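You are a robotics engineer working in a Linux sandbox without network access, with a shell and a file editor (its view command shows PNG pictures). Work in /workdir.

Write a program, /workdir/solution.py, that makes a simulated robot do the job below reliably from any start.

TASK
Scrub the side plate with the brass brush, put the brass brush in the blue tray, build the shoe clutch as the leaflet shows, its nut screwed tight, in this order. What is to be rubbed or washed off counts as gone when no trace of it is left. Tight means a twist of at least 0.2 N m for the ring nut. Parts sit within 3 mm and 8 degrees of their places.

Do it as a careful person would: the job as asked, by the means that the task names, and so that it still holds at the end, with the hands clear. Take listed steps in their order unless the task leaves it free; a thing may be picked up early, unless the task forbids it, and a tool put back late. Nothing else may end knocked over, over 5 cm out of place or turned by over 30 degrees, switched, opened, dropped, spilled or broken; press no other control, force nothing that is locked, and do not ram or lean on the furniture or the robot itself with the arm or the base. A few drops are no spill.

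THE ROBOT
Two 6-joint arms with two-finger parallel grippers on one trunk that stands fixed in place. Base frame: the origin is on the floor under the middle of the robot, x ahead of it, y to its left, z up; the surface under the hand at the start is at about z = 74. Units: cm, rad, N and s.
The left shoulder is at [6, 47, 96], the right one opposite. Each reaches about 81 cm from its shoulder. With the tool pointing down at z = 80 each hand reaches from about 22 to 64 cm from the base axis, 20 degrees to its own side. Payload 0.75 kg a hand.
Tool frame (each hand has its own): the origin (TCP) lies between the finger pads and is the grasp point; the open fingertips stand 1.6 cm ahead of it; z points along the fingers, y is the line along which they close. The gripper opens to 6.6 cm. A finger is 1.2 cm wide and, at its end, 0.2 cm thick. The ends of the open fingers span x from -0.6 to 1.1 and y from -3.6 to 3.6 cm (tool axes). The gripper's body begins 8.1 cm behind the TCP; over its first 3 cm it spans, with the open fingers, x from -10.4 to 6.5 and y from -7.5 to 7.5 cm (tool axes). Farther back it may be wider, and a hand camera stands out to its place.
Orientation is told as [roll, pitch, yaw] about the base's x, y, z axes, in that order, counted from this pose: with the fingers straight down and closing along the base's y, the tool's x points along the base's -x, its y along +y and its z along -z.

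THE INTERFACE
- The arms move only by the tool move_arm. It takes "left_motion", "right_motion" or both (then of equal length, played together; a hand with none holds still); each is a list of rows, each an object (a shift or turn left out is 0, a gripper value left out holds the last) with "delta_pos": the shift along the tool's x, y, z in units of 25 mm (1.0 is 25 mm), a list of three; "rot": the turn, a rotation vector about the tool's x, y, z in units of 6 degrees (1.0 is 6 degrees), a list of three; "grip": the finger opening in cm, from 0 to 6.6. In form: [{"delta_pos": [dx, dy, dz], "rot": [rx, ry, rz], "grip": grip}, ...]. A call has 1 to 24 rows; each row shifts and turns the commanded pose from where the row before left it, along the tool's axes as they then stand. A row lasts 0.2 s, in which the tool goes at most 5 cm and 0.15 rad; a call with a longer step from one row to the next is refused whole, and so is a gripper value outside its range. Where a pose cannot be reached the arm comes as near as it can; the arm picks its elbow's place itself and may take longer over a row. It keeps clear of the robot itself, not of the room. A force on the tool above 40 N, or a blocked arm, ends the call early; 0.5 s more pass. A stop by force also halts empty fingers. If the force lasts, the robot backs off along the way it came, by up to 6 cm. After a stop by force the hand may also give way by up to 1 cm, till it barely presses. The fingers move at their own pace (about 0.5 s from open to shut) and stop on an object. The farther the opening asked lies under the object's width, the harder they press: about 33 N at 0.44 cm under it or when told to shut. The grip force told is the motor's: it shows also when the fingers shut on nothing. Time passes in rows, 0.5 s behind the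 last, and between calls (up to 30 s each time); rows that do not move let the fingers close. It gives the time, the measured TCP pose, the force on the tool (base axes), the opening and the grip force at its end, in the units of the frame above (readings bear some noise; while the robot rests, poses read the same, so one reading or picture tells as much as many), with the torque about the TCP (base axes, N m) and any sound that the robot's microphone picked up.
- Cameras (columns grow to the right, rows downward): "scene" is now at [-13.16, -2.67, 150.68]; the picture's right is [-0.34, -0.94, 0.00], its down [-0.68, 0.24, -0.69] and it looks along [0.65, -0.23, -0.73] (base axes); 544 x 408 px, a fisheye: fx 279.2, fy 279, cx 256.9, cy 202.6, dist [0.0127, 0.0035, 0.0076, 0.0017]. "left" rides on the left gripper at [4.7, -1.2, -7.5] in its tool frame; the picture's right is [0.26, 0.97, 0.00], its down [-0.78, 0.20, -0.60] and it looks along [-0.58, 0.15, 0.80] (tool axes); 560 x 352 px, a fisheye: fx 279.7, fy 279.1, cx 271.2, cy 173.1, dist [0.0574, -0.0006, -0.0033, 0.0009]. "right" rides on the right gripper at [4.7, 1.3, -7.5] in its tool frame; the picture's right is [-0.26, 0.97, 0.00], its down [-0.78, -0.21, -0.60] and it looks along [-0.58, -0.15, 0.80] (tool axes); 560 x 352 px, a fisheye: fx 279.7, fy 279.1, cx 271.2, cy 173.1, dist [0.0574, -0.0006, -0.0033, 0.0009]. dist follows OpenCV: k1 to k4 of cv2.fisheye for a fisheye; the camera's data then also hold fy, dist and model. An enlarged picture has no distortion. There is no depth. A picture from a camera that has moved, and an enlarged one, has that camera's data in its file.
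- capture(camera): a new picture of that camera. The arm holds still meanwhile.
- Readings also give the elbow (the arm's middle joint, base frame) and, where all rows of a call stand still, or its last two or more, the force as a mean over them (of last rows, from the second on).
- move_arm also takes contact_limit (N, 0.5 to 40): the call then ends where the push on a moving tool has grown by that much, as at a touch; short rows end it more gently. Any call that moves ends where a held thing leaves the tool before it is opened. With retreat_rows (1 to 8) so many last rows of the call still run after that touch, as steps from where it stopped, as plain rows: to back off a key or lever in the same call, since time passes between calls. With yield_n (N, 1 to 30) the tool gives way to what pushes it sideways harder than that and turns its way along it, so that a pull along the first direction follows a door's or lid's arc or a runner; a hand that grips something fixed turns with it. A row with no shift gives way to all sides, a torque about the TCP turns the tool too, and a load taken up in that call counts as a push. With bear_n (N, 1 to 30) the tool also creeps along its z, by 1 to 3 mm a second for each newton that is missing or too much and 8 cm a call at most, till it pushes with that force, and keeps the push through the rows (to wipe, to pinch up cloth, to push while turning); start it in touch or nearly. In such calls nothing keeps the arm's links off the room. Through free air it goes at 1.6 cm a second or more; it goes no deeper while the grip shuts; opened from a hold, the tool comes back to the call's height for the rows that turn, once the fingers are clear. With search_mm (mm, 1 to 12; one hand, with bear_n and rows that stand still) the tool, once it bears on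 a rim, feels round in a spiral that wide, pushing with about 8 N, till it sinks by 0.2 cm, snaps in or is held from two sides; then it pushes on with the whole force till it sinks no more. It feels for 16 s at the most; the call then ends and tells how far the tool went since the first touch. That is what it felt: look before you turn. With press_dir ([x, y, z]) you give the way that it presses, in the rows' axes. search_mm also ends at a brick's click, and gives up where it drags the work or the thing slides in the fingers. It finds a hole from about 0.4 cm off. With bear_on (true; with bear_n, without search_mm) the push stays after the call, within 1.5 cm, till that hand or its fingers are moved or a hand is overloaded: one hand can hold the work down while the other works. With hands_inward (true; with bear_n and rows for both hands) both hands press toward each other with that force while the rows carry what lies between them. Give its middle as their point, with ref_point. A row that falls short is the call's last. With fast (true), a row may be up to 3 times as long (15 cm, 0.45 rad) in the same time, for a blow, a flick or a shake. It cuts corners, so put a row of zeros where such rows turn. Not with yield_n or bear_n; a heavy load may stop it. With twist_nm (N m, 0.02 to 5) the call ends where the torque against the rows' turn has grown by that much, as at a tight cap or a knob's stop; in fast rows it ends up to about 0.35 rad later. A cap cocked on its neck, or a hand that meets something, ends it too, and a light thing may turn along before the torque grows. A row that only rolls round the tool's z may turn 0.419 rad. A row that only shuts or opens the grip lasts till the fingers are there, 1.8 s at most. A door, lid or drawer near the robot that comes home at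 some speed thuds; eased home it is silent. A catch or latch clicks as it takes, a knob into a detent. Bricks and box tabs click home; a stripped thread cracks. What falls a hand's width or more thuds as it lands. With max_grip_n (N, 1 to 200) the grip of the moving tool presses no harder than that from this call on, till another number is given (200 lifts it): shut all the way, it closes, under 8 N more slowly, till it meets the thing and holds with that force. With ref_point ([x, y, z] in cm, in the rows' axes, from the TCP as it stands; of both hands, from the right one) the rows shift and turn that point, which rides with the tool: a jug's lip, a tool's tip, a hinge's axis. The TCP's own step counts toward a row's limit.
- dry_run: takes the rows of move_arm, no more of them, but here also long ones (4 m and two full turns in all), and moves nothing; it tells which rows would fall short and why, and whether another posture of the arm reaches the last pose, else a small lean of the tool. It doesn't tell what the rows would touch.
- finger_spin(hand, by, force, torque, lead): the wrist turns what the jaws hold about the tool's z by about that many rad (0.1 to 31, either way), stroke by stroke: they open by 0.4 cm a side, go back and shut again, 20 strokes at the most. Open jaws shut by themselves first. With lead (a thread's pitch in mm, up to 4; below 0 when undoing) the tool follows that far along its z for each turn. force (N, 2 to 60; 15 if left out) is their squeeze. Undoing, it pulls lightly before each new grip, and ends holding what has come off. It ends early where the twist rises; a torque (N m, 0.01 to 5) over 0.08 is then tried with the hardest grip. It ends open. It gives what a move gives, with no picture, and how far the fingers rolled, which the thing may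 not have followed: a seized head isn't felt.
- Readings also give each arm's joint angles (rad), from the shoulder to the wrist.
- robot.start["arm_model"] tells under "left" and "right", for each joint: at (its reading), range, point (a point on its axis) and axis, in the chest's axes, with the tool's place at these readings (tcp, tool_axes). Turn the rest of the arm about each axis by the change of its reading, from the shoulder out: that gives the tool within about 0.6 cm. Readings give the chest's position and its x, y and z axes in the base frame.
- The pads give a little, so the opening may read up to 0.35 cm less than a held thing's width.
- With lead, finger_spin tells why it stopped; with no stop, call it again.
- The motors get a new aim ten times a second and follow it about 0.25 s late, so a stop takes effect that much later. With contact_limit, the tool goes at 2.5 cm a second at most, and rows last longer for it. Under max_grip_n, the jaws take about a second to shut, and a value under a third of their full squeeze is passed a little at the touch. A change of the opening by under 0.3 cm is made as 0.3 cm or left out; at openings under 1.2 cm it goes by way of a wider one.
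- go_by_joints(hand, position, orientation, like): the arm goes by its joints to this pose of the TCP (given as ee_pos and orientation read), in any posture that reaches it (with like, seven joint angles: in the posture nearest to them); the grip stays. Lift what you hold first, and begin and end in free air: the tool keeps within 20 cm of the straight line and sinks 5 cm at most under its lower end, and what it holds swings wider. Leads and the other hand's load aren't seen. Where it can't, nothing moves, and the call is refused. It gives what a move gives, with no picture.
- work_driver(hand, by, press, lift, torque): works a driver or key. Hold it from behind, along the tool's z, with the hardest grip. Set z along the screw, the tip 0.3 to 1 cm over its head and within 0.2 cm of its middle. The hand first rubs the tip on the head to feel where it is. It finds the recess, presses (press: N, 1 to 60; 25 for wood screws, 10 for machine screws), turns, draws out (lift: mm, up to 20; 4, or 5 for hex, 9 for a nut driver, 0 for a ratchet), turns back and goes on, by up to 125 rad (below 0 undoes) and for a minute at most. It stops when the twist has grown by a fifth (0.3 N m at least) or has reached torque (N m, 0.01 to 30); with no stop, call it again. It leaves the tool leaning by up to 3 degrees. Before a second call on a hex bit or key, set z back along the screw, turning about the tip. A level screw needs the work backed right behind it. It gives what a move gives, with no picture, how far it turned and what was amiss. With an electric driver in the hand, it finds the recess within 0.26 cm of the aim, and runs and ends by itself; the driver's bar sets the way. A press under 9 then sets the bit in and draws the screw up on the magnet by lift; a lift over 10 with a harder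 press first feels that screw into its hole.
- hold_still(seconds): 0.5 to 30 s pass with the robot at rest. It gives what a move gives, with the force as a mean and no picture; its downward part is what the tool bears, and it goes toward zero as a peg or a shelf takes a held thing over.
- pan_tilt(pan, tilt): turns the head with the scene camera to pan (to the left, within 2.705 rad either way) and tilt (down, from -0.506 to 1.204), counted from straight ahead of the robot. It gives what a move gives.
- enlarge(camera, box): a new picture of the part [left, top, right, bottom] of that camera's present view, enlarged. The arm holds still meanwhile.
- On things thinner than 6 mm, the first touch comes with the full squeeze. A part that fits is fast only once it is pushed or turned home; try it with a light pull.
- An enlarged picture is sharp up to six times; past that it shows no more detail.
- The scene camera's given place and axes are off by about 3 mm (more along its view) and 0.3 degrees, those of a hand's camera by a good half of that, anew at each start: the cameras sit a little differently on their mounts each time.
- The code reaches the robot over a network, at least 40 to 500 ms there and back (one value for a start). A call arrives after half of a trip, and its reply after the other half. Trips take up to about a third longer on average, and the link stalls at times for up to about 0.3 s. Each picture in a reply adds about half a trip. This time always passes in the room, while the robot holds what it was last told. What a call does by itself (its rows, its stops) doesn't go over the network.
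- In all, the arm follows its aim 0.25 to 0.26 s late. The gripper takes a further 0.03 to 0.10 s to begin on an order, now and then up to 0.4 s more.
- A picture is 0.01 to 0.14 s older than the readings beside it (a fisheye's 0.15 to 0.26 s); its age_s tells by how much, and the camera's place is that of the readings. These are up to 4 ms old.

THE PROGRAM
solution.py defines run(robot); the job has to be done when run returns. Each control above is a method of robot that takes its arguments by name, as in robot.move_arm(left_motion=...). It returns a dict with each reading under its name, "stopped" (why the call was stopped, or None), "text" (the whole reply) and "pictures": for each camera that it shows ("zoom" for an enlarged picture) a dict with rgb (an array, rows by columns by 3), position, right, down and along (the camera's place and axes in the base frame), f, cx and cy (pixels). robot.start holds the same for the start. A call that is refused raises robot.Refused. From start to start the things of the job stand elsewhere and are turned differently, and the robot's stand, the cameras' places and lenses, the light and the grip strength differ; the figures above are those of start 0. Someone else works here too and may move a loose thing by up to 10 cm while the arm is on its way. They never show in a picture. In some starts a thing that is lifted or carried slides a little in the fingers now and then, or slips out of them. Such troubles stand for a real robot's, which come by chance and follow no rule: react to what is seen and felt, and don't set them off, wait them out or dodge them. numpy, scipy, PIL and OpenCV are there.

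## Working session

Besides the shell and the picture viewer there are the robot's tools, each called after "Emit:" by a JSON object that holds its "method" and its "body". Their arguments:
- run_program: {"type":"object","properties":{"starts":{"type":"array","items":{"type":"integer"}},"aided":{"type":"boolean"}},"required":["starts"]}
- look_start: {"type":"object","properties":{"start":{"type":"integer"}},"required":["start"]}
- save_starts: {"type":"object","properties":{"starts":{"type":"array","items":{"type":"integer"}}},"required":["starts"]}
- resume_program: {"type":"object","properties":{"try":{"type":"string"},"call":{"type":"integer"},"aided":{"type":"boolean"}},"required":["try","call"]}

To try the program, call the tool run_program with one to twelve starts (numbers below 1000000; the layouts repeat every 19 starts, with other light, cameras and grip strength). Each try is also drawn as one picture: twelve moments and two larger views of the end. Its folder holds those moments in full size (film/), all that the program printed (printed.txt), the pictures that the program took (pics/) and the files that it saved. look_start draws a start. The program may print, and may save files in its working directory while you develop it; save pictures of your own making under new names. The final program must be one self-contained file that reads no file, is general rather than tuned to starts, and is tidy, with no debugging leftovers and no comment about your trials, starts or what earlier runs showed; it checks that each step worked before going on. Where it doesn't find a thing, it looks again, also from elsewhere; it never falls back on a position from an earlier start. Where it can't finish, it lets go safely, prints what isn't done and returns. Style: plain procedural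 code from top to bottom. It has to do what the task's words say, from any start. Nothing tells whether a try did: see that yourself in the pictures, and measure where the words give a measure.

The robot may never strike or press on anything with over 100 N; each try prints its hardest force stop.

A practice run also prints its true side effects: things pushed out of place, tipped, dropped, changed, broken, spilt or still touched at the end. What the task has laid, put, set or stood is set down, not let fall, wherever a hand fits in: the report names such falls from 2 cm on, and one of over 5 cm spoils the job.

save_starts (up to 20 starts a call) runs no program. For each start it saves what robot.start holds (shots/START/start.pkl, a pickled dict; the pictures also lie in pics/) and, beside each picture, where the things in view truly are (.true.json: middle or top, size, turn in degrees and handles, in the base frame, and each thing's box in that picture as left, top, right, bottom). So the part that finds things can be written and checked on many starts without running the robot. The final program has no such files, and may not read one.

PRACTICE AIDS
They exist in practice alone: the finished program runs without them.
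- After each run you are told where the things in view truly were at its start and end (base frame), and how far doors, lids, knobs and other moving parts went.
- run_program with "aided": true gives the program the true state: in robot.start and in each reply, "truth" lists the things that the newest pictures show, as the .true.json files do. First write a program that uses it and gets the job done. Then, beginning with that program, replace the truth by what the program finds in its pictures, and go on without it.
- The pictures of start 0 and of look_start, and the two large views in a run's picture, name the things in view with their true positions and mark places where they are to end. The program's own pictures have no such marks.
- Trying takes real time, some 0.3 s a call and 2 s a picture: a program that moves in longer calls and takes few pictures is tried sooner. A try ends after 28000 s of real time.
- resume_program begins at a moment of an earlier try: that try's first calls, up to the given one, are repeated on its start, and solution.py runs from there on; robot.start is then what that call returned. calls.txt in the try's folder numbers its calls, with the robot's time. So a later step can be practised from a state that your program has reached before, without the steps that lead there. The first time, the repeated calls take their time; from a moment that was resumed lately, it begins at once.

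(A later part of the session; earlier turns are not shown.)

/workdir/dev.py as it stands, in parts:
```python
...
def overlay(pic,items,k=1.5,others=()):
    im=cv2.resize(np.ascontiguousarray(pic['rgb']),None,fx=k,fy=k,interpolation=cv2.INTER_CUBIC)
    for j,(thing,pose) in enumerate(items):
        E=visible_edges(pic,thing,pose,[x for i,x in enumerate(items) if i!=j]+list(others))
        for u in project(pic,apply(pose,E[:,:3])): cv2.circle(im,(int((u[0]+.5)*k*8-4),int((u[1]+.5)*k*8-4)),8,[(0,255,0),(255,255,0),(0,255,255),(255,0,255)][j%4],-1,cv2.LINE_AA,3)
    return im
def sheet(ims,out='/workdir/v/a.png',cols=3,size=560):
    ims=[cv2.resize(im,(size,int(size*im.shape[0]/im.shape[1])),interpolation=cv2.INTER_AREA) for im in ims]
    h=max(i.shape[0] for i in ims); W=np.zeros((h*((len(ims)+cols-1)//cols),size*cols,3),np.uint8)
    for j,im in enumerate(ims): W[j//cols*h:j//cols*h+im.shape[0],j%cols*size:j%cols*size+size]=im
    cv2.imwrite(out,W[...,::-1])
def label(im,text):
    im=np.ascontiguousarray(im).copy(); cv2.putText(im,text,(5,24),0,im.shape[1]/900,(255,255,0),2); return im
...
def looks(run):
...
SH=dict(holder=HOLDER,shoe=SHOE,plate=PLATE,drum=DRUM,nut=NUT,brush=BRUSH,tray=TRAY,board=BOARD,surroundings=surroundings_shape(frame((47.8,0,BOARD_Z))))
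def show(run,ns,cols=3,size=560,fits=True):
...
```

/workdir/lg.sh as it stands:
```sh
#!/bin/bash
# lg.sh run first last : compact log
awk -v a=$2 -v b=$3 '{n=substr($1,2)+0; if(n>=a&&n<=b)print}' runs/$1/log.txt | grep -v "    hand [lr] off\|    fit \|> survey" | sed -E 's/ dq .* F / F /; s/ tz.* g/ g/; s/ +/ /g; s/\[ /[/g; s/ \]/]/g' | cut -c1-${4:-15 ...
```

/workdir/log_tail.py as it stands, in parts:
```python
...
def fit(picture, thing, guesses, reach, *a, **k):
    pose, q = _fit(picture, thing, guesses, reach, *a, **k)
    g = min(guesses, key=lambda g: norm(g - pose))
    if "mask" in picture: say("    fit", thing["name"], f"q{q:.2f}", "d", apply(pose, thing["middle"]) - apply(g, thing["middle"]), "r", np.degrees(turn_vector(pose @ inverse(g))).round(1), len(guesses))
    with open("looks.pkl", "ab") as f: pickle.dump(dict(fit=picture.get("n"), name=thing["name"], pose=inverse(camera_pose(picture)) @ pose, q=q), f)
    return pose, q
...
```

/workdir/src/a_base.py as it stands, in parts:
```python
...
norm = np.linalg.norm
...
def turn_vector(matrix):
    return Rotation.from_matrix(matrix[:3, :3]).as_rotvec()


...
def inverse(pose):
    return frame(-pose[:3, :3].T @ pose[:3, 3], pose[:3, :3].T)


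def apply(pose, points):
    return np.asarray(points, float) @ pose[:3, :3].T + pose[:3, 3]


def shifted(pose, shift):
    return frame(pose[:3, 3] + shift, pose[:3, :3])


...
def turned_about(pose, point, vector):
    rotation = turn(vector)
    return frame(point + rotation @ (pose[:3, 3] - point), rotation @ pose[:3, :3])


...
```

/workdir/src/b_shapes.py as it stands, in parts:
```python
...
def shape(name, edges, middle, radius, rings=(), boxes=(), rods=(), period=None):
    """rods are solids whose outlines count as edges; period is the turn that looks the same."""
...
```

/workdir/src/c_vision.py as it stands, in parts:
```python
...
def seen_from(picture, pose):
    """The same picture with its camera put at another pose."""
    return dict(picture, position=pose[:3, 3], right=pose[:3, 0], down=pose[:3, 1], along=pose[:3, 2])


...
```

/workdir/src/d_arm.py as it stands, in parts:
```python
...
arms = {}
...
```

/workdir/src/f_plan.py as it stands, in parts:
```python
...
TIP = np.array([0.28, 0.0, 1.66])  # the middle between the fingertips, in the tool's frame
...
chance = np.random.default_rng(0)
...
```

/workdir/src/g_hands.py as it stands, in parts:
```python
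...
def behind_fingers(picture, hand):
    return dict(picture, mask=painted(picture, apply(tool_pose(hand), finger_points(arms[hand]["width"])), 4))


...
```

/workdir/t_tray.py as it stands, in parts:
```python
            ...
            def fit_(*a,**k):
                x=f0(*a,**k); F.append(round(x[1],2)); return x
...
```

```bash
cd /workdir; cat > t_sink.py <<'E'
import re,glob,sys,numpy as np
from collections import Counter
C=Counter()
for f in sorted(glob.glob('runs/01[4-9]_*/log.txt')+glob.glob('runs/02*/log.txt')):
    if len(sys.argv)>1 and not any(a in f for a in sys.argv[1:]): continue
    L=open(f).read().split('\n'); part=None
    for i,l in enumerate(L):
        m=re.search(r"\] fit_(shoe|plate|drum|nut)",l)
        if m and '->' not in l and 'FAILED' not in l: part=m[1]
        if re.search(r"\] sink (left|right)$",l) and part=='shoe':
            ms=[]
            for x in L[i+1:i+40]:
                if re.search(r"\] (sink|let_go|slip_over|fit_shoe)",x): break
                m=re.search(r"misfit z([\d.]+) \[(.*?)\] \[(.*?)\] r \[(.*?)\]",x)
                if m: ms.append((float(m[1]),*[np.array(m[k].split(),float) for k in (2,3,4)]))
            ms=[m for m in ms if m[0]==ms[0][0]] if ms else []
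            if not ms or abs(ms[0][0]-4.9)>.05 or '79' in f[-12:]: continue
            up=[max(m[1][2],m[2][2]) for m in ms]
            kind='gentle' if up[0]<.3 else 'harder' if len(up)>1 and up[1]<.3 else 'fail'
            C[kind]+=1
            if kind!='gentle': print(f[5:-8],l.split()[0],kind,*[f"| {m[1]} {m[2][2]:.2f} r{np.linalg.norm(m[3][:2]):.0f}" for m in ms[:2]])
print(C)
E
python3 t_sink.py
```

```text
014_start43 [208 fail | [ 0.28 -0.    0.68] 0.71 r1 | [0.49 0.24 0.7 ] 0.79 r1
014_start43 [274 fail | [ 0.02 -0.03  0.55] 0.53 r0 | [ 0.02 -0.01  0.54] 0.52 r1
014_start43 [289 fail | [ 0.02 -0.03  0.55] 0.51 r1 | [ 0.02 -0.03  0.52] 0.50 r1
014_start44 [256 harder | [0.05 0.04 0.51] 0.46 r1 | [-0.04  0.03 -0.3 ] -0.32 r0
016_start60 [240 harder | [ 0.02 -0.04  0.52] 0.50 r1 | [-0.05  0.02 -0.53] -0.54 r0
016_start63 [329 fail | [-0.01 -0.14  0.49] 0.54 r1 | [0.35 0.25 0.4 ] 0.64 r7
016_start64 [232 harder | [0.03 0.06 0.55] 0.24 r4 | [-0.   -0.   -0.32] -0.37 r1
016_start66 [338 fail | [ 0.07 -0.1   0.52] 0.49 r0 | [ 0.07 -0.1   0.51] 0.47 r1
016_start67 [245 fail | [0.02 0.09 0.66] 0.72 r1 | [0.   0.05 0.58] 0.60 r0
016_start72 [222 fail | [ 0.2  -0.28  0.73] 0.67 r1 | [ 0.27 -0.28  0.79] 0.38 r6
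016_start72 [328 fail | [ 0.16 -0.3   0.73] 0.70 r1 | [ 0.36 -0.43  0.73] 0.77 r1
016_start72 [339 harder | [ 0.07 -0.    0.59] 0.61 r0 | [ 0.05  0.01 -0.37] -0.40 r1
017_start78 [160 harder | [0.06 0.04 0.51] 0.55 r1 | [-0.03 -0.04 -0.24] -0.25 r0
017_start82 [276 harder | [0.07 0.13 0.72] 0.70 r0 | [-0.13  0.03 -0.16] -0.15 r0
017_start83 [200 fail | [0.05 0.1  0.64] 0.48 r2 | [0.04 0.03 0.55] 0.28 r4
017_start83 [215 fail | [ 0.24 -0.    0.71] 0.67 r1 | [0.26 0.11 0.72] 0.65 r1
017_start83 [230 fail | [0.23 0.5  0.71] 0.66 r1 | [0.23 0.5  0.75] 0.52 r3
017_start83 [347 fail | [ 0.13 -0.42  0.79] 0.32 r7 | [ 0.19 -0.36  0.74] 0.60 r2
017_start85 [292 fail | [0.01 0.04 0.58] 0.47 r2 | [ 0.04 -0.01  0.92] 0.31 r9
017_start85 [340 fail | [0.24 0.22 1.41] 1.34 r2 | [0.21 0.28 1.4 ] 1.36 r1
017_start85 [355 fail | [0.08 0.37 0.98] 0.06 r19 | [ 0.61 -0.15  0.8 ] -0.17 r14
017_start85 [370 fail | [0.03 0.08 0.35] 0.34 r0 | [0.02 0.07 0.33] 0.31 r0
017_start85 [385 fail | [0.01 0.07 0.3 ] 0.25 r1
017_start92 [155 fail | [0.24 0.31 1.2 ] 1.26 r1 | [0.24 0.36 1.21] 1.28 r1
017_start92 [164 fail | [0.35 0.37 1.21] 1.27 r2 | [0.11 0.29 1.24] 1.31 r2
017_start92 [179 fail | [0.18 0.41 1.18] 1.23 r1 | [0.33 0.39 1.09] 1.16 r1
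017_start92 [194 fail | [0.22 0.3  1.14] 1.16 r1 | [0.18 0.32 1.13] 1.16 r2
017_start93 [225 harder | [-0.03 -0.    0.48] 0.50 r0 | [ 0.03  0.05 -0.19] -0.21 r1
017_start94 [197 fail | [ 0.39 -0.22  0.76] 0.63 r2 | [ 0.38 -0.01  0.76] 0.68 r1
017_start94 [212 fail | [ 0.06 -0.14  0.64] 0.63 r0 | [ 0.01 -0.06  0.74] 0.69 r1
Counter({'gentle': 96, 'fail': 23, 'harder': 7})
```

```bash
cd /workdir; ./lg.sh 017_start92 138 166 170 | grep -v "! move" | head -44; cat > t.py <<'E'
from dev import *
show('017_start92',[146,153,159],cols=3)
E
python3 - <<'E'
import sys; sys.path.insert(0,'/workdir')
from dev import *
L=looks('017_start92'); ks=[k for k in L if 140<=k<=160]; print(ks)
show('017_start92',[ks[1],ks[2],ks[-1]],cols=3)
E
```

```text
[138 249] ===== fit_next_part
[138 249] fit_shoe shoe 2
[138 249] plan_move shoe 2 3.0
[138 249] -> plan_move right merit 1.08 p49>p54 to [53.32 2.61 79.1] yaw -120 goal True cpu0.3
[138 249] take right shoe 2
[138 249] reach_for right shoe 2
[139 258] move r 18 to [30.98 -0.11 80.1] by [3.05 44.12 -17.96] err [-0.96 0.48 -0.31] F [-5. -7. 5.] w4.21 e1.67 s-5 g0.0 
[141 260] move r 2 to [31.72 1.7 78.64] by [1.7 1.33 -0.47] err [-0.03 0.1 -0.11] F [-7. -7. 4.] w4.21 e1.56 s-3 g0.1 
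[143 262] move r 2 to [31.63 3.36 77.18] by [-0.06 1.56 -1.42] err [0.14 0.08 -0.13] F [-5. -9. 5.] w4.21 e1.49 s-2 g0.0 
[146 266] move r 6 to [31.66 3.6 79.6] by [0. 0. 2.5] err [-0.32 -0.19 -0.54] F [3. 6. -11.] w2.66 e1.50 s-2 g32.4 
[147 266] -> take w 2.66 of 2.7 in hand d [-0.07 0.03 -0.16] r [0.5 -1.8 2.7] cpu0.4
[147 266] approach_holder right
[148 272] move r 21 to [46.14 1.83 87.11] by [14.8 -1.58 8.05] err [0.11 -0.18 0.06] F [-7. -13. 2.] w2.59 e1.09 s5 g30.3 
[150 276] move r 9 to [53.81 -1.11 84.15] by [8.07 -3.28 -3.8] err [0.15 0.15 -0.16] F [-0. 1. 4.] w2.59 e0.93 s8 g29.7 
[151 276] slip_over right 5.6 0.7 0.07
[152 278] move r 5 to [54.09 -1.13 83.15] by [0.08 -0.09 -0.79] err [-0.02 0.05 0.07] F [1. 3. 3.] w2.59 e0.92 s8 g30.4 
[153 278] misfit z6.00 [-0.26 0.07 0.17] [-0.27 0.16 0.15] r [0.9 0.4 1.3]
[154 281] move r 5 to [54.34 -1.14 83.13] by [0.24 -0.1 -0.14] err [-0.02 -0.05 0.1] F [-0. 1. 3.] w2.59 e0.89 s8 g29.5 
[155 281] misfit z6.00 [-0.04 -0.02 0.1] [-0.04 0.03 0.1] r [-1. -0. 0.7]
[155 281] sink right
[156 283] move r 4 to [54.33 -1.16 82.09] by [0. 0. -1.15] err [0.31 0.34 1.19] F [-10. -11. 10.] w2.59 e0.87 s9 g30.2 
[157 283] misfit z4.90 [0.24 0.31 1.2] [0.23 0.36 1.26] r [-0.6 -1. 0.7]
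[158 285] move r 3 to [54.35 -1.22 82.32] by [-0.21 -0.36 -0.96] err [0.26 0.35 0.95] F [6. 8. 7.] w2.59 e0.87 s9 g29.8 
[159 285] misfit z4.90 [0.24 0.36 1.21] [0.23 0.39 1.28] r [1.1 -0.8 0.4]
[160 287] move r 1 to [54.62 -0.88 83.76] by [0. 0. 0.5] err [-0.23 -0.28 -0.53] F [12. 16. -9.] w2.59 e0.89 s8 g30.0 
[161 289] move r 5 to [54.4 -1.21 83.12] by [0.01 -0.06 -0.11] err [0.01 0.11 0.12] F [-0. 1. 4.] w2.59 e0.87 s8 g30.0 
[162 289] misfit z6.00 [0.02 0.08 0.13] [0.01 0.12 0.17] r [-0.3 -0.6 0.5]
[163 291] move r 5 to [54.44 -1.23 83.08] by [-0. -0.12 -0.16] err [-0.07 -0.05 0.11] F [-4. -5. 5.] w2.59 e0.88 s8 g30.2 
[164 291] misfit z6.00 [-0.02 -0.02 0.1] [-0.02 -0.06 0.09] r [1.6 0.2 -0.6]
[164 291] sink right
[165 293] move r 4 to [54.36 -1.27 81.91] by [0. 0. -1.27] err [0.36 0.41 1.34] F [-8. -9. 11.] w2.59 e0.86 s9 g29.8 
[166 293] misfit z4.90 [0.35 0.37 1.21] [0.35 0.34 1.27] r [1.9 -0.7 -0.4]
[140, 142, 144, 147, 149, 151, 153, 155, 157, 159]
```

View /workdir/v/a.png

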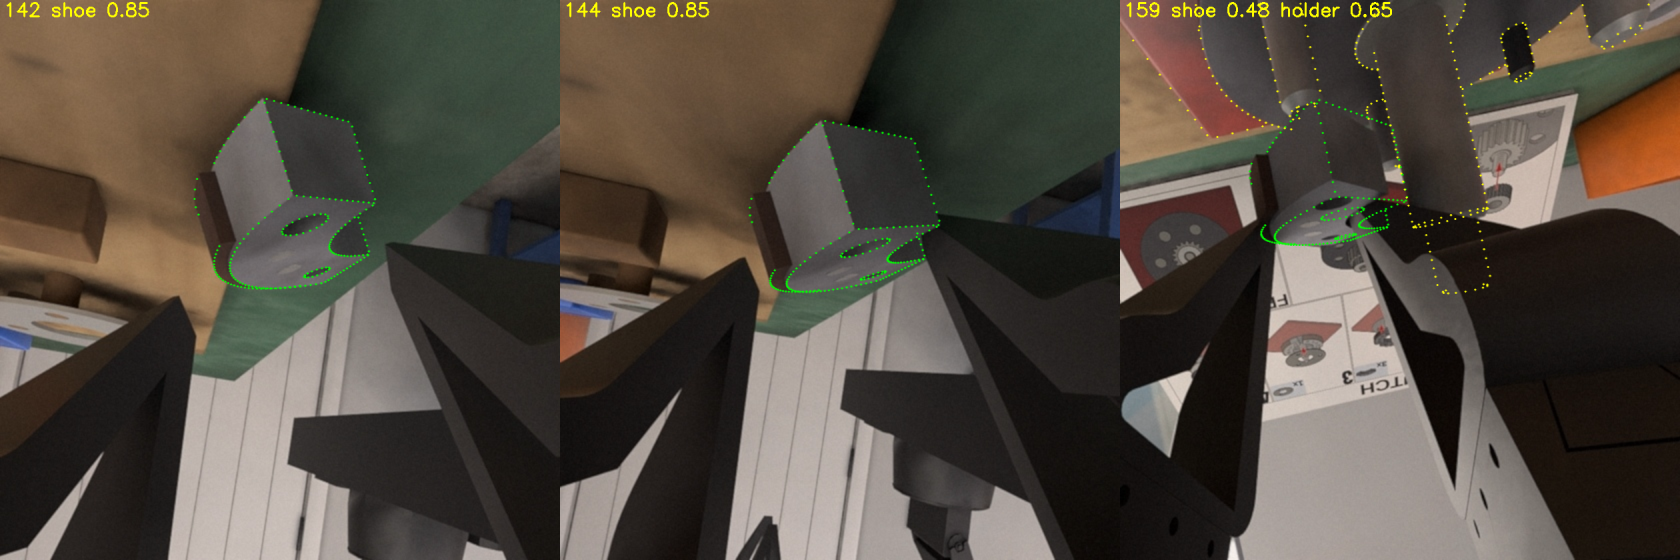

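```bash
cd /workdir; python3 - <<'E'
import sys; sys.path.insert(0,'/workdir')
from dev import *
L=looks('017_start92'); ims=[]
for k in (147,151,157):
    r=L[k]; print(k,[(n,round(q,2)) for n,p,q in r['fits']])
    best={}
    for nm,p,q in r['fits']:
        if q>=best.get(nm,(0,0))[1]: best[nm]=(p,q)
    for items in ([],[(SH[nm],p) for nm,(p,q) in best.items()]):
        im=overlay(r['pic'],items,2); h=im.shape[0]; im=np.clip(im[:int(h*.62),int(h*.15):int(h*.77)]*1.7,0,255).astype(np.uint8); ims.append(label(im,str(k)))
sheet(ims[::2]+ims[1::2],cols=3)
E
```

```text
147 [('shoe', 0.82)]
151 [('shoe', 0.41), ('shoe', 0.45), ('holder', 0.65)]
157 [('shoe', 0.48), ('shoe', 0.48), ('holder', 0.65)]
```

View /workdir/v/a.png

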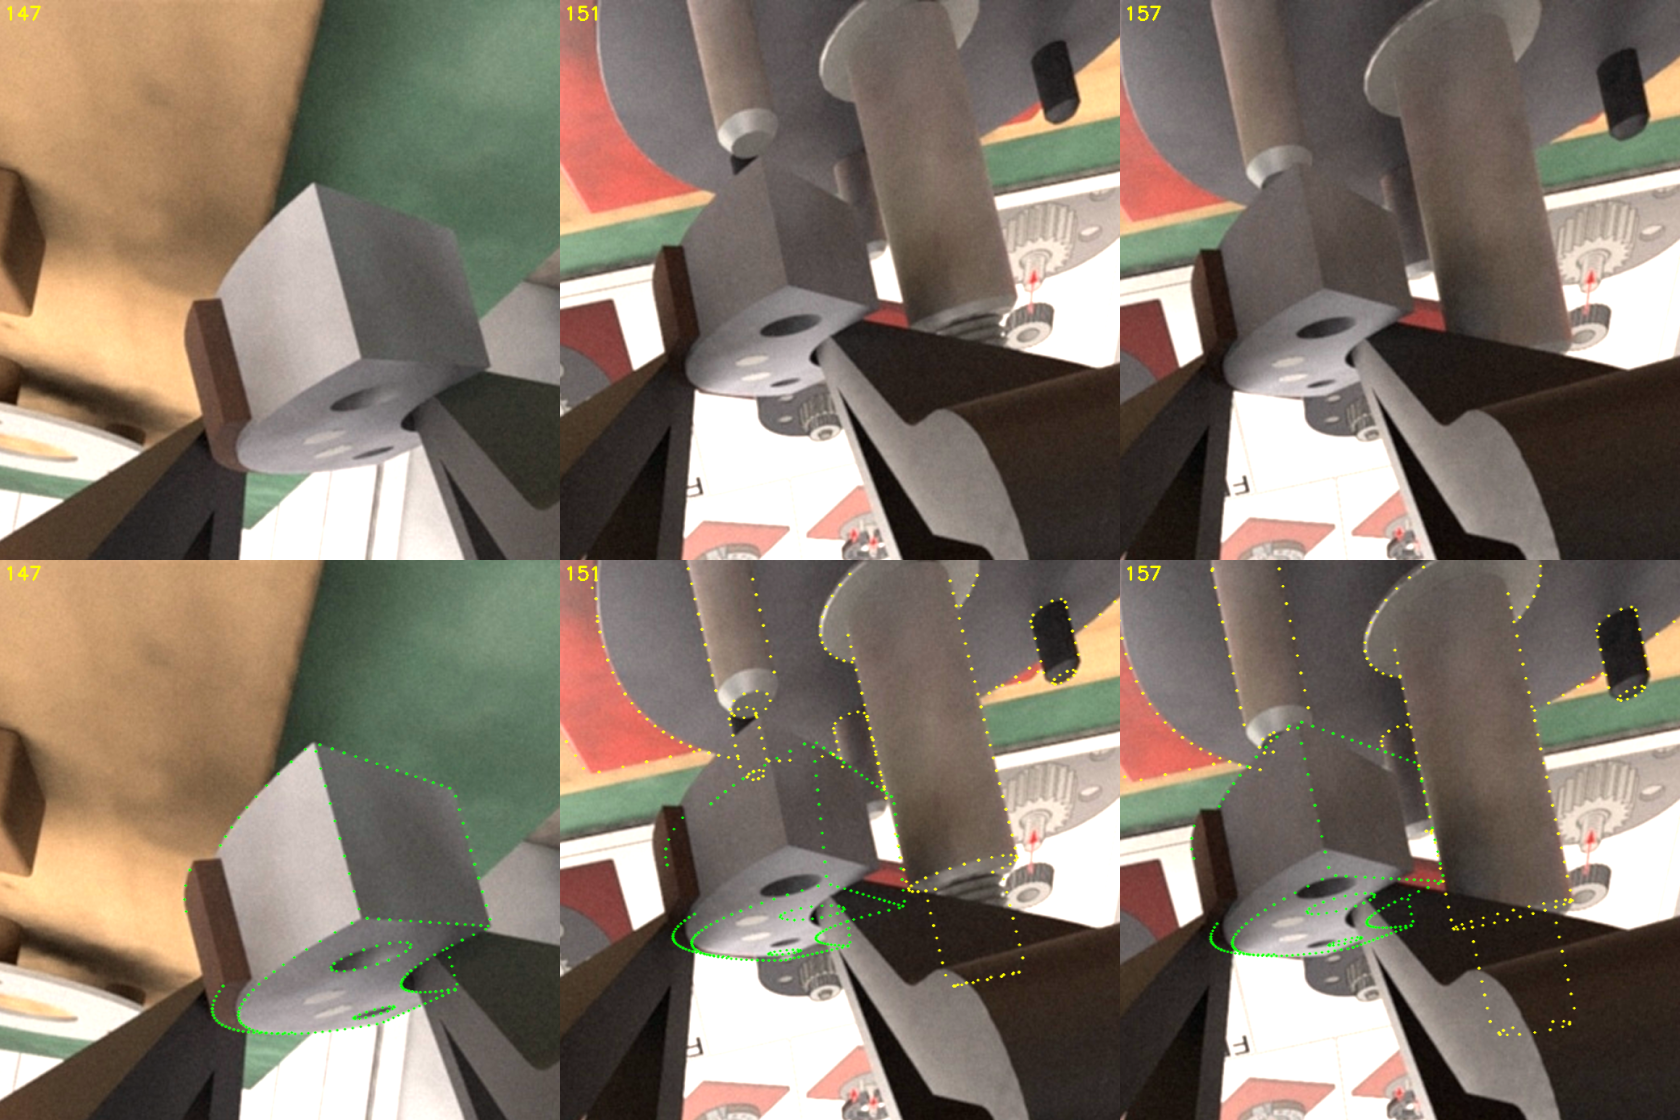

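```bash
cd /workdir; cat > t_load.py <<'E'
"""replay weak in-hand fits with a wider search"""
from t_state import *
import os
def wide(view,thing,in_hand,slack,n=90):
    rng=np.random.default_rng(1)
    guesses=[shifted(turned_about(in_hand,TIP,rng.normal(0,[0.08,0.25,0.2])),rng.normal(0,[0.45,0,0.45])) for _ in range(n)]
    return fit(view,thing,guesses,0.6,(),slack,10)
from collections import defaultdict
Q=defaultdict(list)
for run in sys.argv[2:]:
    L=looks(run)
    for k in sorted(L):
        r=L[k]; h=r['camera']
        if h=='scene': continue
        a=r['state']['arms'][h]
        if not a['holds']: continue
        nm=r['state']['world'][a['holds']][0]
        fs=[q for n,p,q in r['fits'] if n==nm]
        if not fs or nm!=sys.argv[1]: continue
        Q[nm].append(max(fs))
        if max(fs)<0.62:
            arms.clear(); arms.update(r['state']['arms'])
            pic=behind_fingers(r['pic'],h); view=seen_from(pic,a['mount']); t=time.time()
            p,q=wide(view,SH[nm],a['in_hand'],(0.4, 0.2, 0.4, 0.1, 0.25, 0.15))
            print(run[4:],k,nm,f"{max(fs):.2f} -> {q:.2f}",'d',apply(p,SH[nm]['middle'])-apply(a['in_hand'],SH[nm]['middle']),'r',np.degrees(turn_vector(p@inverse(a['in_hand']))).round(0),f"{time.time()-t:.1f}s")
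for nm,q in Q.items(): print(nm,len(q),np.percentile(q,[1,5,25,50,75]))
E
python3 t_load.py shoe $(cd runs; ls -d 017_* 016_*) 2>&1 | tail -70
```

```text
start79 192 shoe 0.56 -> 0.66 d [ 0.25 -0.44 -0.25] r [-1.  4. -6.] 0.2s
start79 194 shoe 0.41 -> 0.62 d [-0.86 -0.09 -0.44] r [-3. -5. -5.] 0.2s
start79 196 shoe 0.50 -> 0.73 d [-0.65 -0.11 -0.34] r [-3. -4. -5.] 0.2s
start79 402 shoe 0.54 -> 0.69 d [ 0.04 -0.02  0.09] r [ 1. -3. -1.] 0.2s
start79 467 shoe 0.59 -> 0.59 d [-0.01 -0.   -0.  ] r [ 0.  1. -0.] 0.2s
start79 469 shoe 0.61 -> 0.60 d [-0.03  0.03  0.04] r [-2.  1. -1.] 0.2s
start79 473 shoe 0.62 -> 0.62 d [ 0.  0. -0.] r [-0. -1. -0.] 0.2s
start79 477 shoe 0.61 -> 0.61 d [-0.    0.01  0.01] r [-0.  0. -0.] 0.2s
start79 481 shoe 0.62 -> 0.61 d [-0.04 -0.02 -0.06] r [ 2.  2. -1.] 0.2s
start79 538 shoe 0.60 -> 0.59 d [-0.   -0.05 -0.08] r [ 3. -2. -4.] 0.2s
start79 578 shoe 0.62 -> 0.61 d [ 0.02  0.   -0.02] r [ 0. -0. -0.] 0.2s
start79 603 shoe 0.61 -> 0.59 d [0.   0.   0.05] r [-1.  4. -1.] 0.2s
start79 607 shoe 0.60 -> 0.61 d [-0.    0.02  0.02] r [-2. -1. -1.] 0.2s
start79 609 shoe 0.62 -> 0.61 d [0.   0.01 0.01] r [-1.  0. -1.] 0.2s
start79 611 shoe 0.62 -> 0.60 d [ 0.08  0.02 -0.03] r [-3.  5. -1.] 0.2s
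start79 664 shoe 0.49 -> 0.54 d [0.01 0.08 0.01] r [-2. -2.  3.] 0.2s
start79 666 shoe 0.60 -> 0.72 d [ 0.07 -0.    0.02] r [1. 0. 2.] 0.2s
start79 684 shoe 0.57 -> 0.44 d [-0.83 -0.46 -0.4 ] r [  1.  22. -28.] 0.2s
start79 686 shoe 0.48 -> 0.70 d [ 0.05 -0.03  0.12] r [ 1. -3. -2.] 0.2s
start79 688 shoe 0.48 -> 0.72 d [-0.06 -0.04 -0.33] r [ 1. -2.  0.] 0.2s
start79 690 shoe 0.48 -> 0.73 d [-0.05 -0.02 -0.37] r [ 1. -3.  0.] 0.2s
start79 692 shoe 0.51 -> 0.72 d [-0.05 -0.03 -0.39] r [ 0. -2.  0.] 0.2s
start79 694 shoe 0.50 -> 0.72 d [-0.05 -0.03 -0.37] r [ 1. -3.  0.] 0.2s
start79 708 shoe 0.60 -> 0.60 d [0.01 0.   0.  ] r [-0. -0. -0.] 0.2s
start82 161 shoe 0.59 -> 0.76 d [ 0.11 -0.02 -0.13] r [-0. -0. -2.] 0.2s
start85 296 shoe 0.54 -> 0.87 d [-0.06  0.   -0.06] r [ 0. -4. -1.] 0.2s
start85 342 shoe 0.61 -> 0.85 d [ 0.02 -0.01 -0.02] r [ 1.  3. -0.] 0.2s
start85 344 shoe 0.60 -> 0.60 d [ 0.11 -0.03  0.26] r [-0.  4.  1.] 0.2s
start85 353 shoe 0.46 -> 0.58 d [ 0.23 -0.07 -0.37] r [-1.  1. -2.] 0.2s
start92 149 shoe 0.44 -> 0.81 d [0.07 0.04 0.1 ] r [-0. -3.  4.] 0.2s
start92 151 shoe 0.45 -> 0.77 d [-0.03 -0.13  0.3 ] r [ 1. -3.  2.] 0.2s
start92 153 shoe 0.47 -> 0.75 d [-0.12 -0.21  0.58] r [ 2. -3.  2.] 0.2s
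start92 155 shoe 0.43 -> 0.56 d [-0.7  -0.04 -0.52] r [ 1. 12.  5.] 0.2s
start92 157 shoe 0.48 -> 0.48 d [ 0.08 -0.01  0.04] r [ 1. -4. -0.] 0.2s
start92 159 shoe 0.48 -> 0.46 d [ 0.01 -0.17  0.26] r [ 6. -2.  5.] 0.2s
start92 162 shoe 0.41 -> 0.55 d [-0.76 -0.1  -0.48] r [ 3. 12.  3.] 0.2s
start92 164 shoe 0.46 -> 0.52 d [-0.19 -0.16  0.63] r [ 1. -4.  3.] 0.2s
start92 166 shoe 0.46 -> 0.52 d [-0.73 -0.06 -0.57] r [ 3. 12. -0.] 0.2s
start92 168 shoe 0.47 -> 0.45 d [-0.06 -0.19  0.44] r [ 6. -3.  3.] 0.2s
start92 171 shoe 0.48 -> 0.52 d [-0.76 -0.06 -0.46] r [ 2. 12.  2.] 0.2s
start92 173 shoe 0.45 -> 0.49 d [-0.25 -0.16  0.61] r [ 1. -5.  1.] 0.2s
start92 175 shoe 0.44 -> 0.48 d [-0.19 -0.11  0.59] r [-0. -4.  2.] 0.2s
start92 177 shoe 0.46 -> 0.41 d [-0.55  0.26  0.44] r [4. 4. 9.] 0.2s
start92 179 shoe 0.43 -> 0.45 d [ 0.07  0.14 -0.27] r [-0.  0. -3.] 0.2s
start92 181 shoe 0.43 -> 0.54 d [-0.05 -0.2   0.52] r [ 5. -3.  5.] 0.2s
start92 183 shoe 0.44 -> 0.55 d [-0.05 -0.15  0.48] r [ 5. -3.  4.] 0.2s
start92 186 shoe 0.45 -> 0.82 d [-0.19 -0.2   0.65] r [ 2. -3.  2.] 0.2s
start92 188 shoe 0.45 -> 0.47 d [ 0.05  0.1  -0.2 ] r [-0.  1. -2.] 0.2s
start92 190 shoe 0.50 -> 0.51 d [-0.49  0.25  0.59] r [6. 3. 7.] 0.2s
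start92 192 shoe 0.47 -> 0.60 d [-0.91 -0.16 -0.23] r [ 2. 11.  3.] 0.2s
start92 194 shoe 0.44 -> 0.49 d [-0.96 -0.18 -0.16] r [ 2. 11.  3.] 0.2s
start92 196 shoe 0.47 -> 0.57 d [-0.98 -0.17 -0.18] r [ 2. 10.  4.] 0.2s
start92 198 shoe 0.45 -> 0.46 d [-0.33  0.07  0.4 ] r [2. 1. 5.] 0.2s
start92 202 shoe 0.42 -> 0.43 d [-0.96  0.36 -0.48] r [ 2. 13.  4.] 0.2s
start93 191 shoe 0.31 -> 0.37 d [ 0.11  0.01 -0.51] r [ 0. 27.  1.] 0.2s
start93 270 shoe 0.53 -> 0.74 d [0.58 0.34 0.85] r [ 1. 17. -8.] 0.2s
start94 182 shoe 0.40 -> 0.64 d [-0.13 -0.01  0.13] r [ 8. -0.  5.] 0.2s
start94 199 shoe 0.45 -> 0.87 d [ 0.03 -0.03  0.09] r [ 1. -4. -4.] 0.2s
start94 201 shoe 0.41 -> 0.86 d [0.06 0.05 0.18] r [-1. -3. -4.] 0.2s
start94 204 shoe 0.43 -> 0.85 d [0.06 0.05 0.19] r [-1. -3. -4.] 0.2s
start94 206 shoe 0.45 -> 0.84 d [0.07 0.04 0.16] r [-1. -4. -3.] 0.2s
start94 208 shoe 0.56 -> 0.84 d [0.01 0.02 0.21] r [-2. -3. -3.] 0.2s
start94 210 shoe 0.56 -> 0.80 d [-0.05 -0.    0.19] r [-1. -1. -3.] 0.2s
start94 212 shoe 0.57 -> 0.80 d [-0.03  0.02  0.16] r [-2.  1. -2.] 0.2s
start94 214 shoe 0.56 -> 0.80 d [-0.04  0.02  0.17] r [-2.  1. -2.] 0.2s
start94 216 shoe 0.57 -> 0.79 d [-0.03  0.01  0.16] r [-2.  1. -2.] 0.2s
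start94 219 shoe 0.56 -> 0.78 d [-0.05  0.01  0.17] r [-2.  0. -3.] 0.2s
start94 221 shoe 0.57 -> 0.80 d [-0.06  0.01  0.19] r [-2. -0. -3.] 0.2s
start94 224 shoe 0.55 -> 0.81 d [-0.04  0.01  0.18] r [-2.  0. -2.] 0.2s
shoe 948 [0.43 0.56 0.74 0.82 0.88]
```

```bash
cd /workdir; cat > t_load.py <<'E'
"""replay weak in-hand fits with a wider search"""
from t_state import *
import os
def wide(view,thing,in_hand,slack,good):
    best=fit(view,thing,[in_hand],0.4,(),slack); tr=[round(best[1],2)]
    for spread in (0.3,1,1,1.8):
        if best[1]<good:
            wobble=chance.normal(0,spread*np.array([0.05,0.2,0.12,0.5,0,0.5]),(120,6))
            guesses=[shifted(turned_about(in_hand,TIP,w[:3]),w[3:]) for w in wobble]
            best=max(best,fit(view,thing,guesses,0.6,(),slack,16),key=lambda f:f[1]-0.04*(f is not best)); tr.append(round(best[1],2))
    return best[0],best[1],tr
from collections import defaultdict
Q=defaultdict(list); good=float(sys.argv[2]); gain=[]
for run in sys.argv[3:]:
    L=looks(run)
    for k in sorted(L):
        r=L[k]; h=r['camera']
        if h=='scene': continue
        a=r['state']['arms'][h]
        if not a['holds']: continue
        nm=r['state']['world'][a['holds']][0]
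        fs=[q for n,p,q in r['fits'] if n==nm]
        if not fs or nm!=sys.argv[1]: continue
        Q[nm].append(max(fs))
        if max(fs)<good:
            arms.clear(); arms.update(r['state']['arms'])
            pic=behind_fingers(r['pic'],h); view=seen_from(pic,a['mount']); t=time.time()
            p,q,tr=wide(view,SH[nm],a['in_hand'],(0.4, 0.2, 0.4, 0.1, 0.25, 0.15),good); gain.append((max(fs),q))
            if abs(q-max(fs))>0.06 or q<0.5: print(run[4:],k,f"{max(fs):.2f}",tr,'d',apply(p,SH[nm]['middle'])-apply(a['in_hand'],SH[nm]['middle']),'r',np.degrees(turn_vector(p@inverse(a['in_hand']))).round(0),f"{time.time()-t:.1f}s")
for nm,q in Q.items(): print(nm,len(q),np.percentile(q,[1,5,25,50,75]), len(gain))
E
python3 t_load.py shoe 0.7 $(cd runs; ls -d 017_start{85,92,94,93,82,83} 016_start{63,72}) 2>&1 | cut -c1-130 | tail -62
```

```text
start63 331 0.57 [0.56, 0.77] d [ 0.03 -0.06  0.02] r [ 2.  2. -0.] 0.3s
start82 159 0.63 [0.63, 0.83] d [-0.05 -0.03 -0.09] r [ 0. -1. -5.] 0.4s
start82 161 0.59 [0.58, 0.76] d [ 0.11 -0.02 -0.13] r [-0. -0. -2.] 0.3s
start85 296 0.54 [0.48, 0.87] d [-0.06 -0.   -0.05] r [ 0. -4. -1.] 0.3s
start85 342 0.61 [0.6, 0.86] d [ 0.02 -0.01 -0.02] r [ 1.  3. -0.] 0.3s
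start85 344 0.60 [0.57, 0.84] d [ 0.05 -0.04  0.17] r [0. 2. 0.] 0.3s
start85 347 0.62 [0.57, 0.84] d [ 0.04 -0.02  0.19] r [-0.  2.  0.] 0.4s
start85 351 0.64 [0.47, 0.63, 0.63, 0.83] d [ 0.4  -0.22  0.71] r [ -0. -16.  11.] 0.7s
start85 353 0.46 [0.46, 0.64, 0.64, 0.64, 0.64] d [-0.06 -0.04  0.12] r [-1.  1. -3.] 1.0s
start92 149 0.44 [0.41, 0.81] d [0.07 0.04 0.1 ] r [-0. -3.  4.] 0.3s
start92 151 0.45 [0.41, 0.77] d [-0.03 -0.13  0.3 ] r [ 1. -3.  2.] 0.3s
start92 153 0.47 [0.47, 0.74] d [-0.12 -0.21  0.57] r [ 2. -3.  2.] 0.3s
start92 155 0.43 [0.44, 0.6, 0.6, 0.8] d [-0.24 -0.28  0.82] r [ 4. -3.  2.] 0.8s
start92 157 0.48 [0.49, 0.76] d [-0.26 -0.33  0.83] r [ 4. -4.  3.] 0.3s
start92 159 0.48 [0.5, 0.5, 0.77] d [-0.26 -0.33  0.82] r [ 4. -3.  4.] 0.5s
start92 162 0.41 [0.41, 0.59, 0.59, 0.79] d [-0.28 -0.34  0.88] r [ 4. -4.  3.] 0.7s
start92 164 0.46 [0.47, 0.47, 0.62, 0.8] d [-0.27 -0.36  0.94] r [ 4. -3.  3.] 0.7s
start92 166 0.46 [0.46, 0.46, 0.46, 0.46, 0.78] d [-0.27 -0.32  0.87] r [ 5. -3.  2.] 0.9s
start92 168 0.47 [0.48, 0.48, 0.48, 0.48, 0.48] d [ 0.02  0.05 -0.09] r [-1. -0.  1.] 0.9s
start92 171 0.48 [0.48, 0.48, 0.82] d [-0.3  -0.37  0.95] r [ 6. -3.  2.] 0.5s
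start92 173 0.45 [0.46, 0.56, 0.56, 0.69, 0.69] d [-1.65  0.06 -0.88] r [ 1. -5. -0.] 0.9s
start92 175 0.44 [0.43, 0.48, 0.79] d [-0.27 -0.32  0.85] r [ 4. -3.  3.] 0.5s
start92 177 0.46 [0.47, 0.8] d [-0.26 -0.31  0.82] r [ 4. -3.  3.] 0.3s
start92 179 0.43 [0.42, 0.79] d [-0.25 -0.29  0.79] r [ 4. -3.  2.] 0.3s
start92 181 0.43 [0.43, 0.49, 0.62, 0.62, 0.62] d [-0.26 -0.29  0.78] r [ 3. -4.  2.] 1.0s
start92 183 0.44 [0.43, 0.52, 0.67, 0.67, 0.67] d [-1.79  0.61 -0.52] r [ 4. -3. -5.] 1.0s
start92 186 0.45 [0.44, 0.82] d [-0.19 -0.2   0.65] r [ 2. -3.  2.] 0.3s
start92 188 0.45 [0.47, 0.83] d [-0.24 -0.27  0.79] r [ 4. -3.  2.] 0.3s
start92 190 0.50 [0.51, 0.55, 0.55, 0.85] d [-0.28 -0.37  0.95] r [ 4. -3.  3.] 0.7s
start92 192 0.47 [0.44, 0.56, 0.82] d [-0.26 -0.32  0.82] r [ 5. -3.  1.] 0.5s
start92 194 0.44 [0.46, 0.54, 0.82] d [-0.25 -0.3   0.79] r [ 4. -3.  2.] 0.5s
start92 196 0.47 [0.47, 0.47, 0.85] d [-0.27 -0.34  0.8 ] r [ 4. -3.  3.] 0.6s
start92 198 0.45 [0.46, 0.53, 0.53, 0.53, 0.53] d [-0.3  -0.22  0.74] r [ 1. -3.  2.] 1.0s
start92 202 0.42 [0.41, 0.41, 0.9] d [-0.3  -0.45  0.9 ] r [ 6. -3.  3.] 0.5s
start93 191 0.31 [0.15, 0.22, 0.48, 0.61, 0.61] d [-1.27 -0.13 -0.45] r [-0. 15.  5.] 1.2s
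start93 270 0.53 [0.54, 0.85] d [ 0.16 -0.03  0.07] r [1. 4. 0.] 0.3s
start94 182 0.40 [0.31, 0.47, 0.9] d [-0.01  0.   -0.07] r [ 7. -0.  4.] 0.7s
start94 199 0.45 [0.4, 0.87] d [ 0.03 -0.03  0.09] r [ 1. -4. -4.] 0.3s
start94 201 0.41 [0.41, 0.86] d [0.06 0.05 0.17] r [-1. -3. -4.] 0.3s
start94 204 0.43 [0.4, 0.85] d [0.06 0.05 0.18] r [-1. -3. -4.] 0.3s
start94 206 0.45 [0.43, 0.85] d [0.07 0.04 0.16] r [-1. -4. -3.] 0.3s
start94 208 0.56 [0.53, 0.85] d [0.01 0.02 0.2 ] r [-2. -3. -3.] 0.4s
start94 210 0.56 [0.55, 0.8] d [-0.05 -0.01  0.19] r [-1. -1. -3.] 0.3s
start94 212 0.57 [0.57, 0.8] d [-0.03  0.02  0.15] r [-2.  1. -2.] 0.3s
start94 214 0.56 [0.55, 0.8] d [-0.03  0.02  0.16] r [-2.  1. -2.] 0.3s
start94 216 0.57 [0.57, 0.79] d [-0.03  0.01  0.15] r [-2.  1. -2.] 0.3s
start94 219 0.56 [0.55, 0.78] d [-0.05  0.    0.17] r [-2.  0. -2.] 0.3s
start94 221 0.57 [0.57, 0.8] d [-0.06  0.01  0.19] r [-2. -0. -3.] 0.3s
start94 224 0.55 [0.46, 0.81] d [-0.04  0.01  0.18] r [-2.  0. -2.] 0.3s
shoe 391 [0.41 0.46 0.76 0.83 0.87] 63
```

```bash
cd /workdir; (python3 t_load.py plate 0.6 $(cd runs; ls -d 017_*) 2>&1 | cut -c1-130 | tail -30) & (python3 t_load.py nut 0.7 $(cd runs; ls -d 017_*) 2>&1 | cut -c1-130 | tail -12; python3 t_load.py drum 0.6 $(cd runs; ls -d 017_*) 2>&1 | cut -c1-130 | tail -8); wait
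```

```text
plate 123 [0.72 0.76 0.8  0.85 0.88] 0
nut 72 [0.63 0.71 0.8  0.87 0.89] 3
drum 9 [0.71 0.71 0.75 0.78 0.8 ] 0
```

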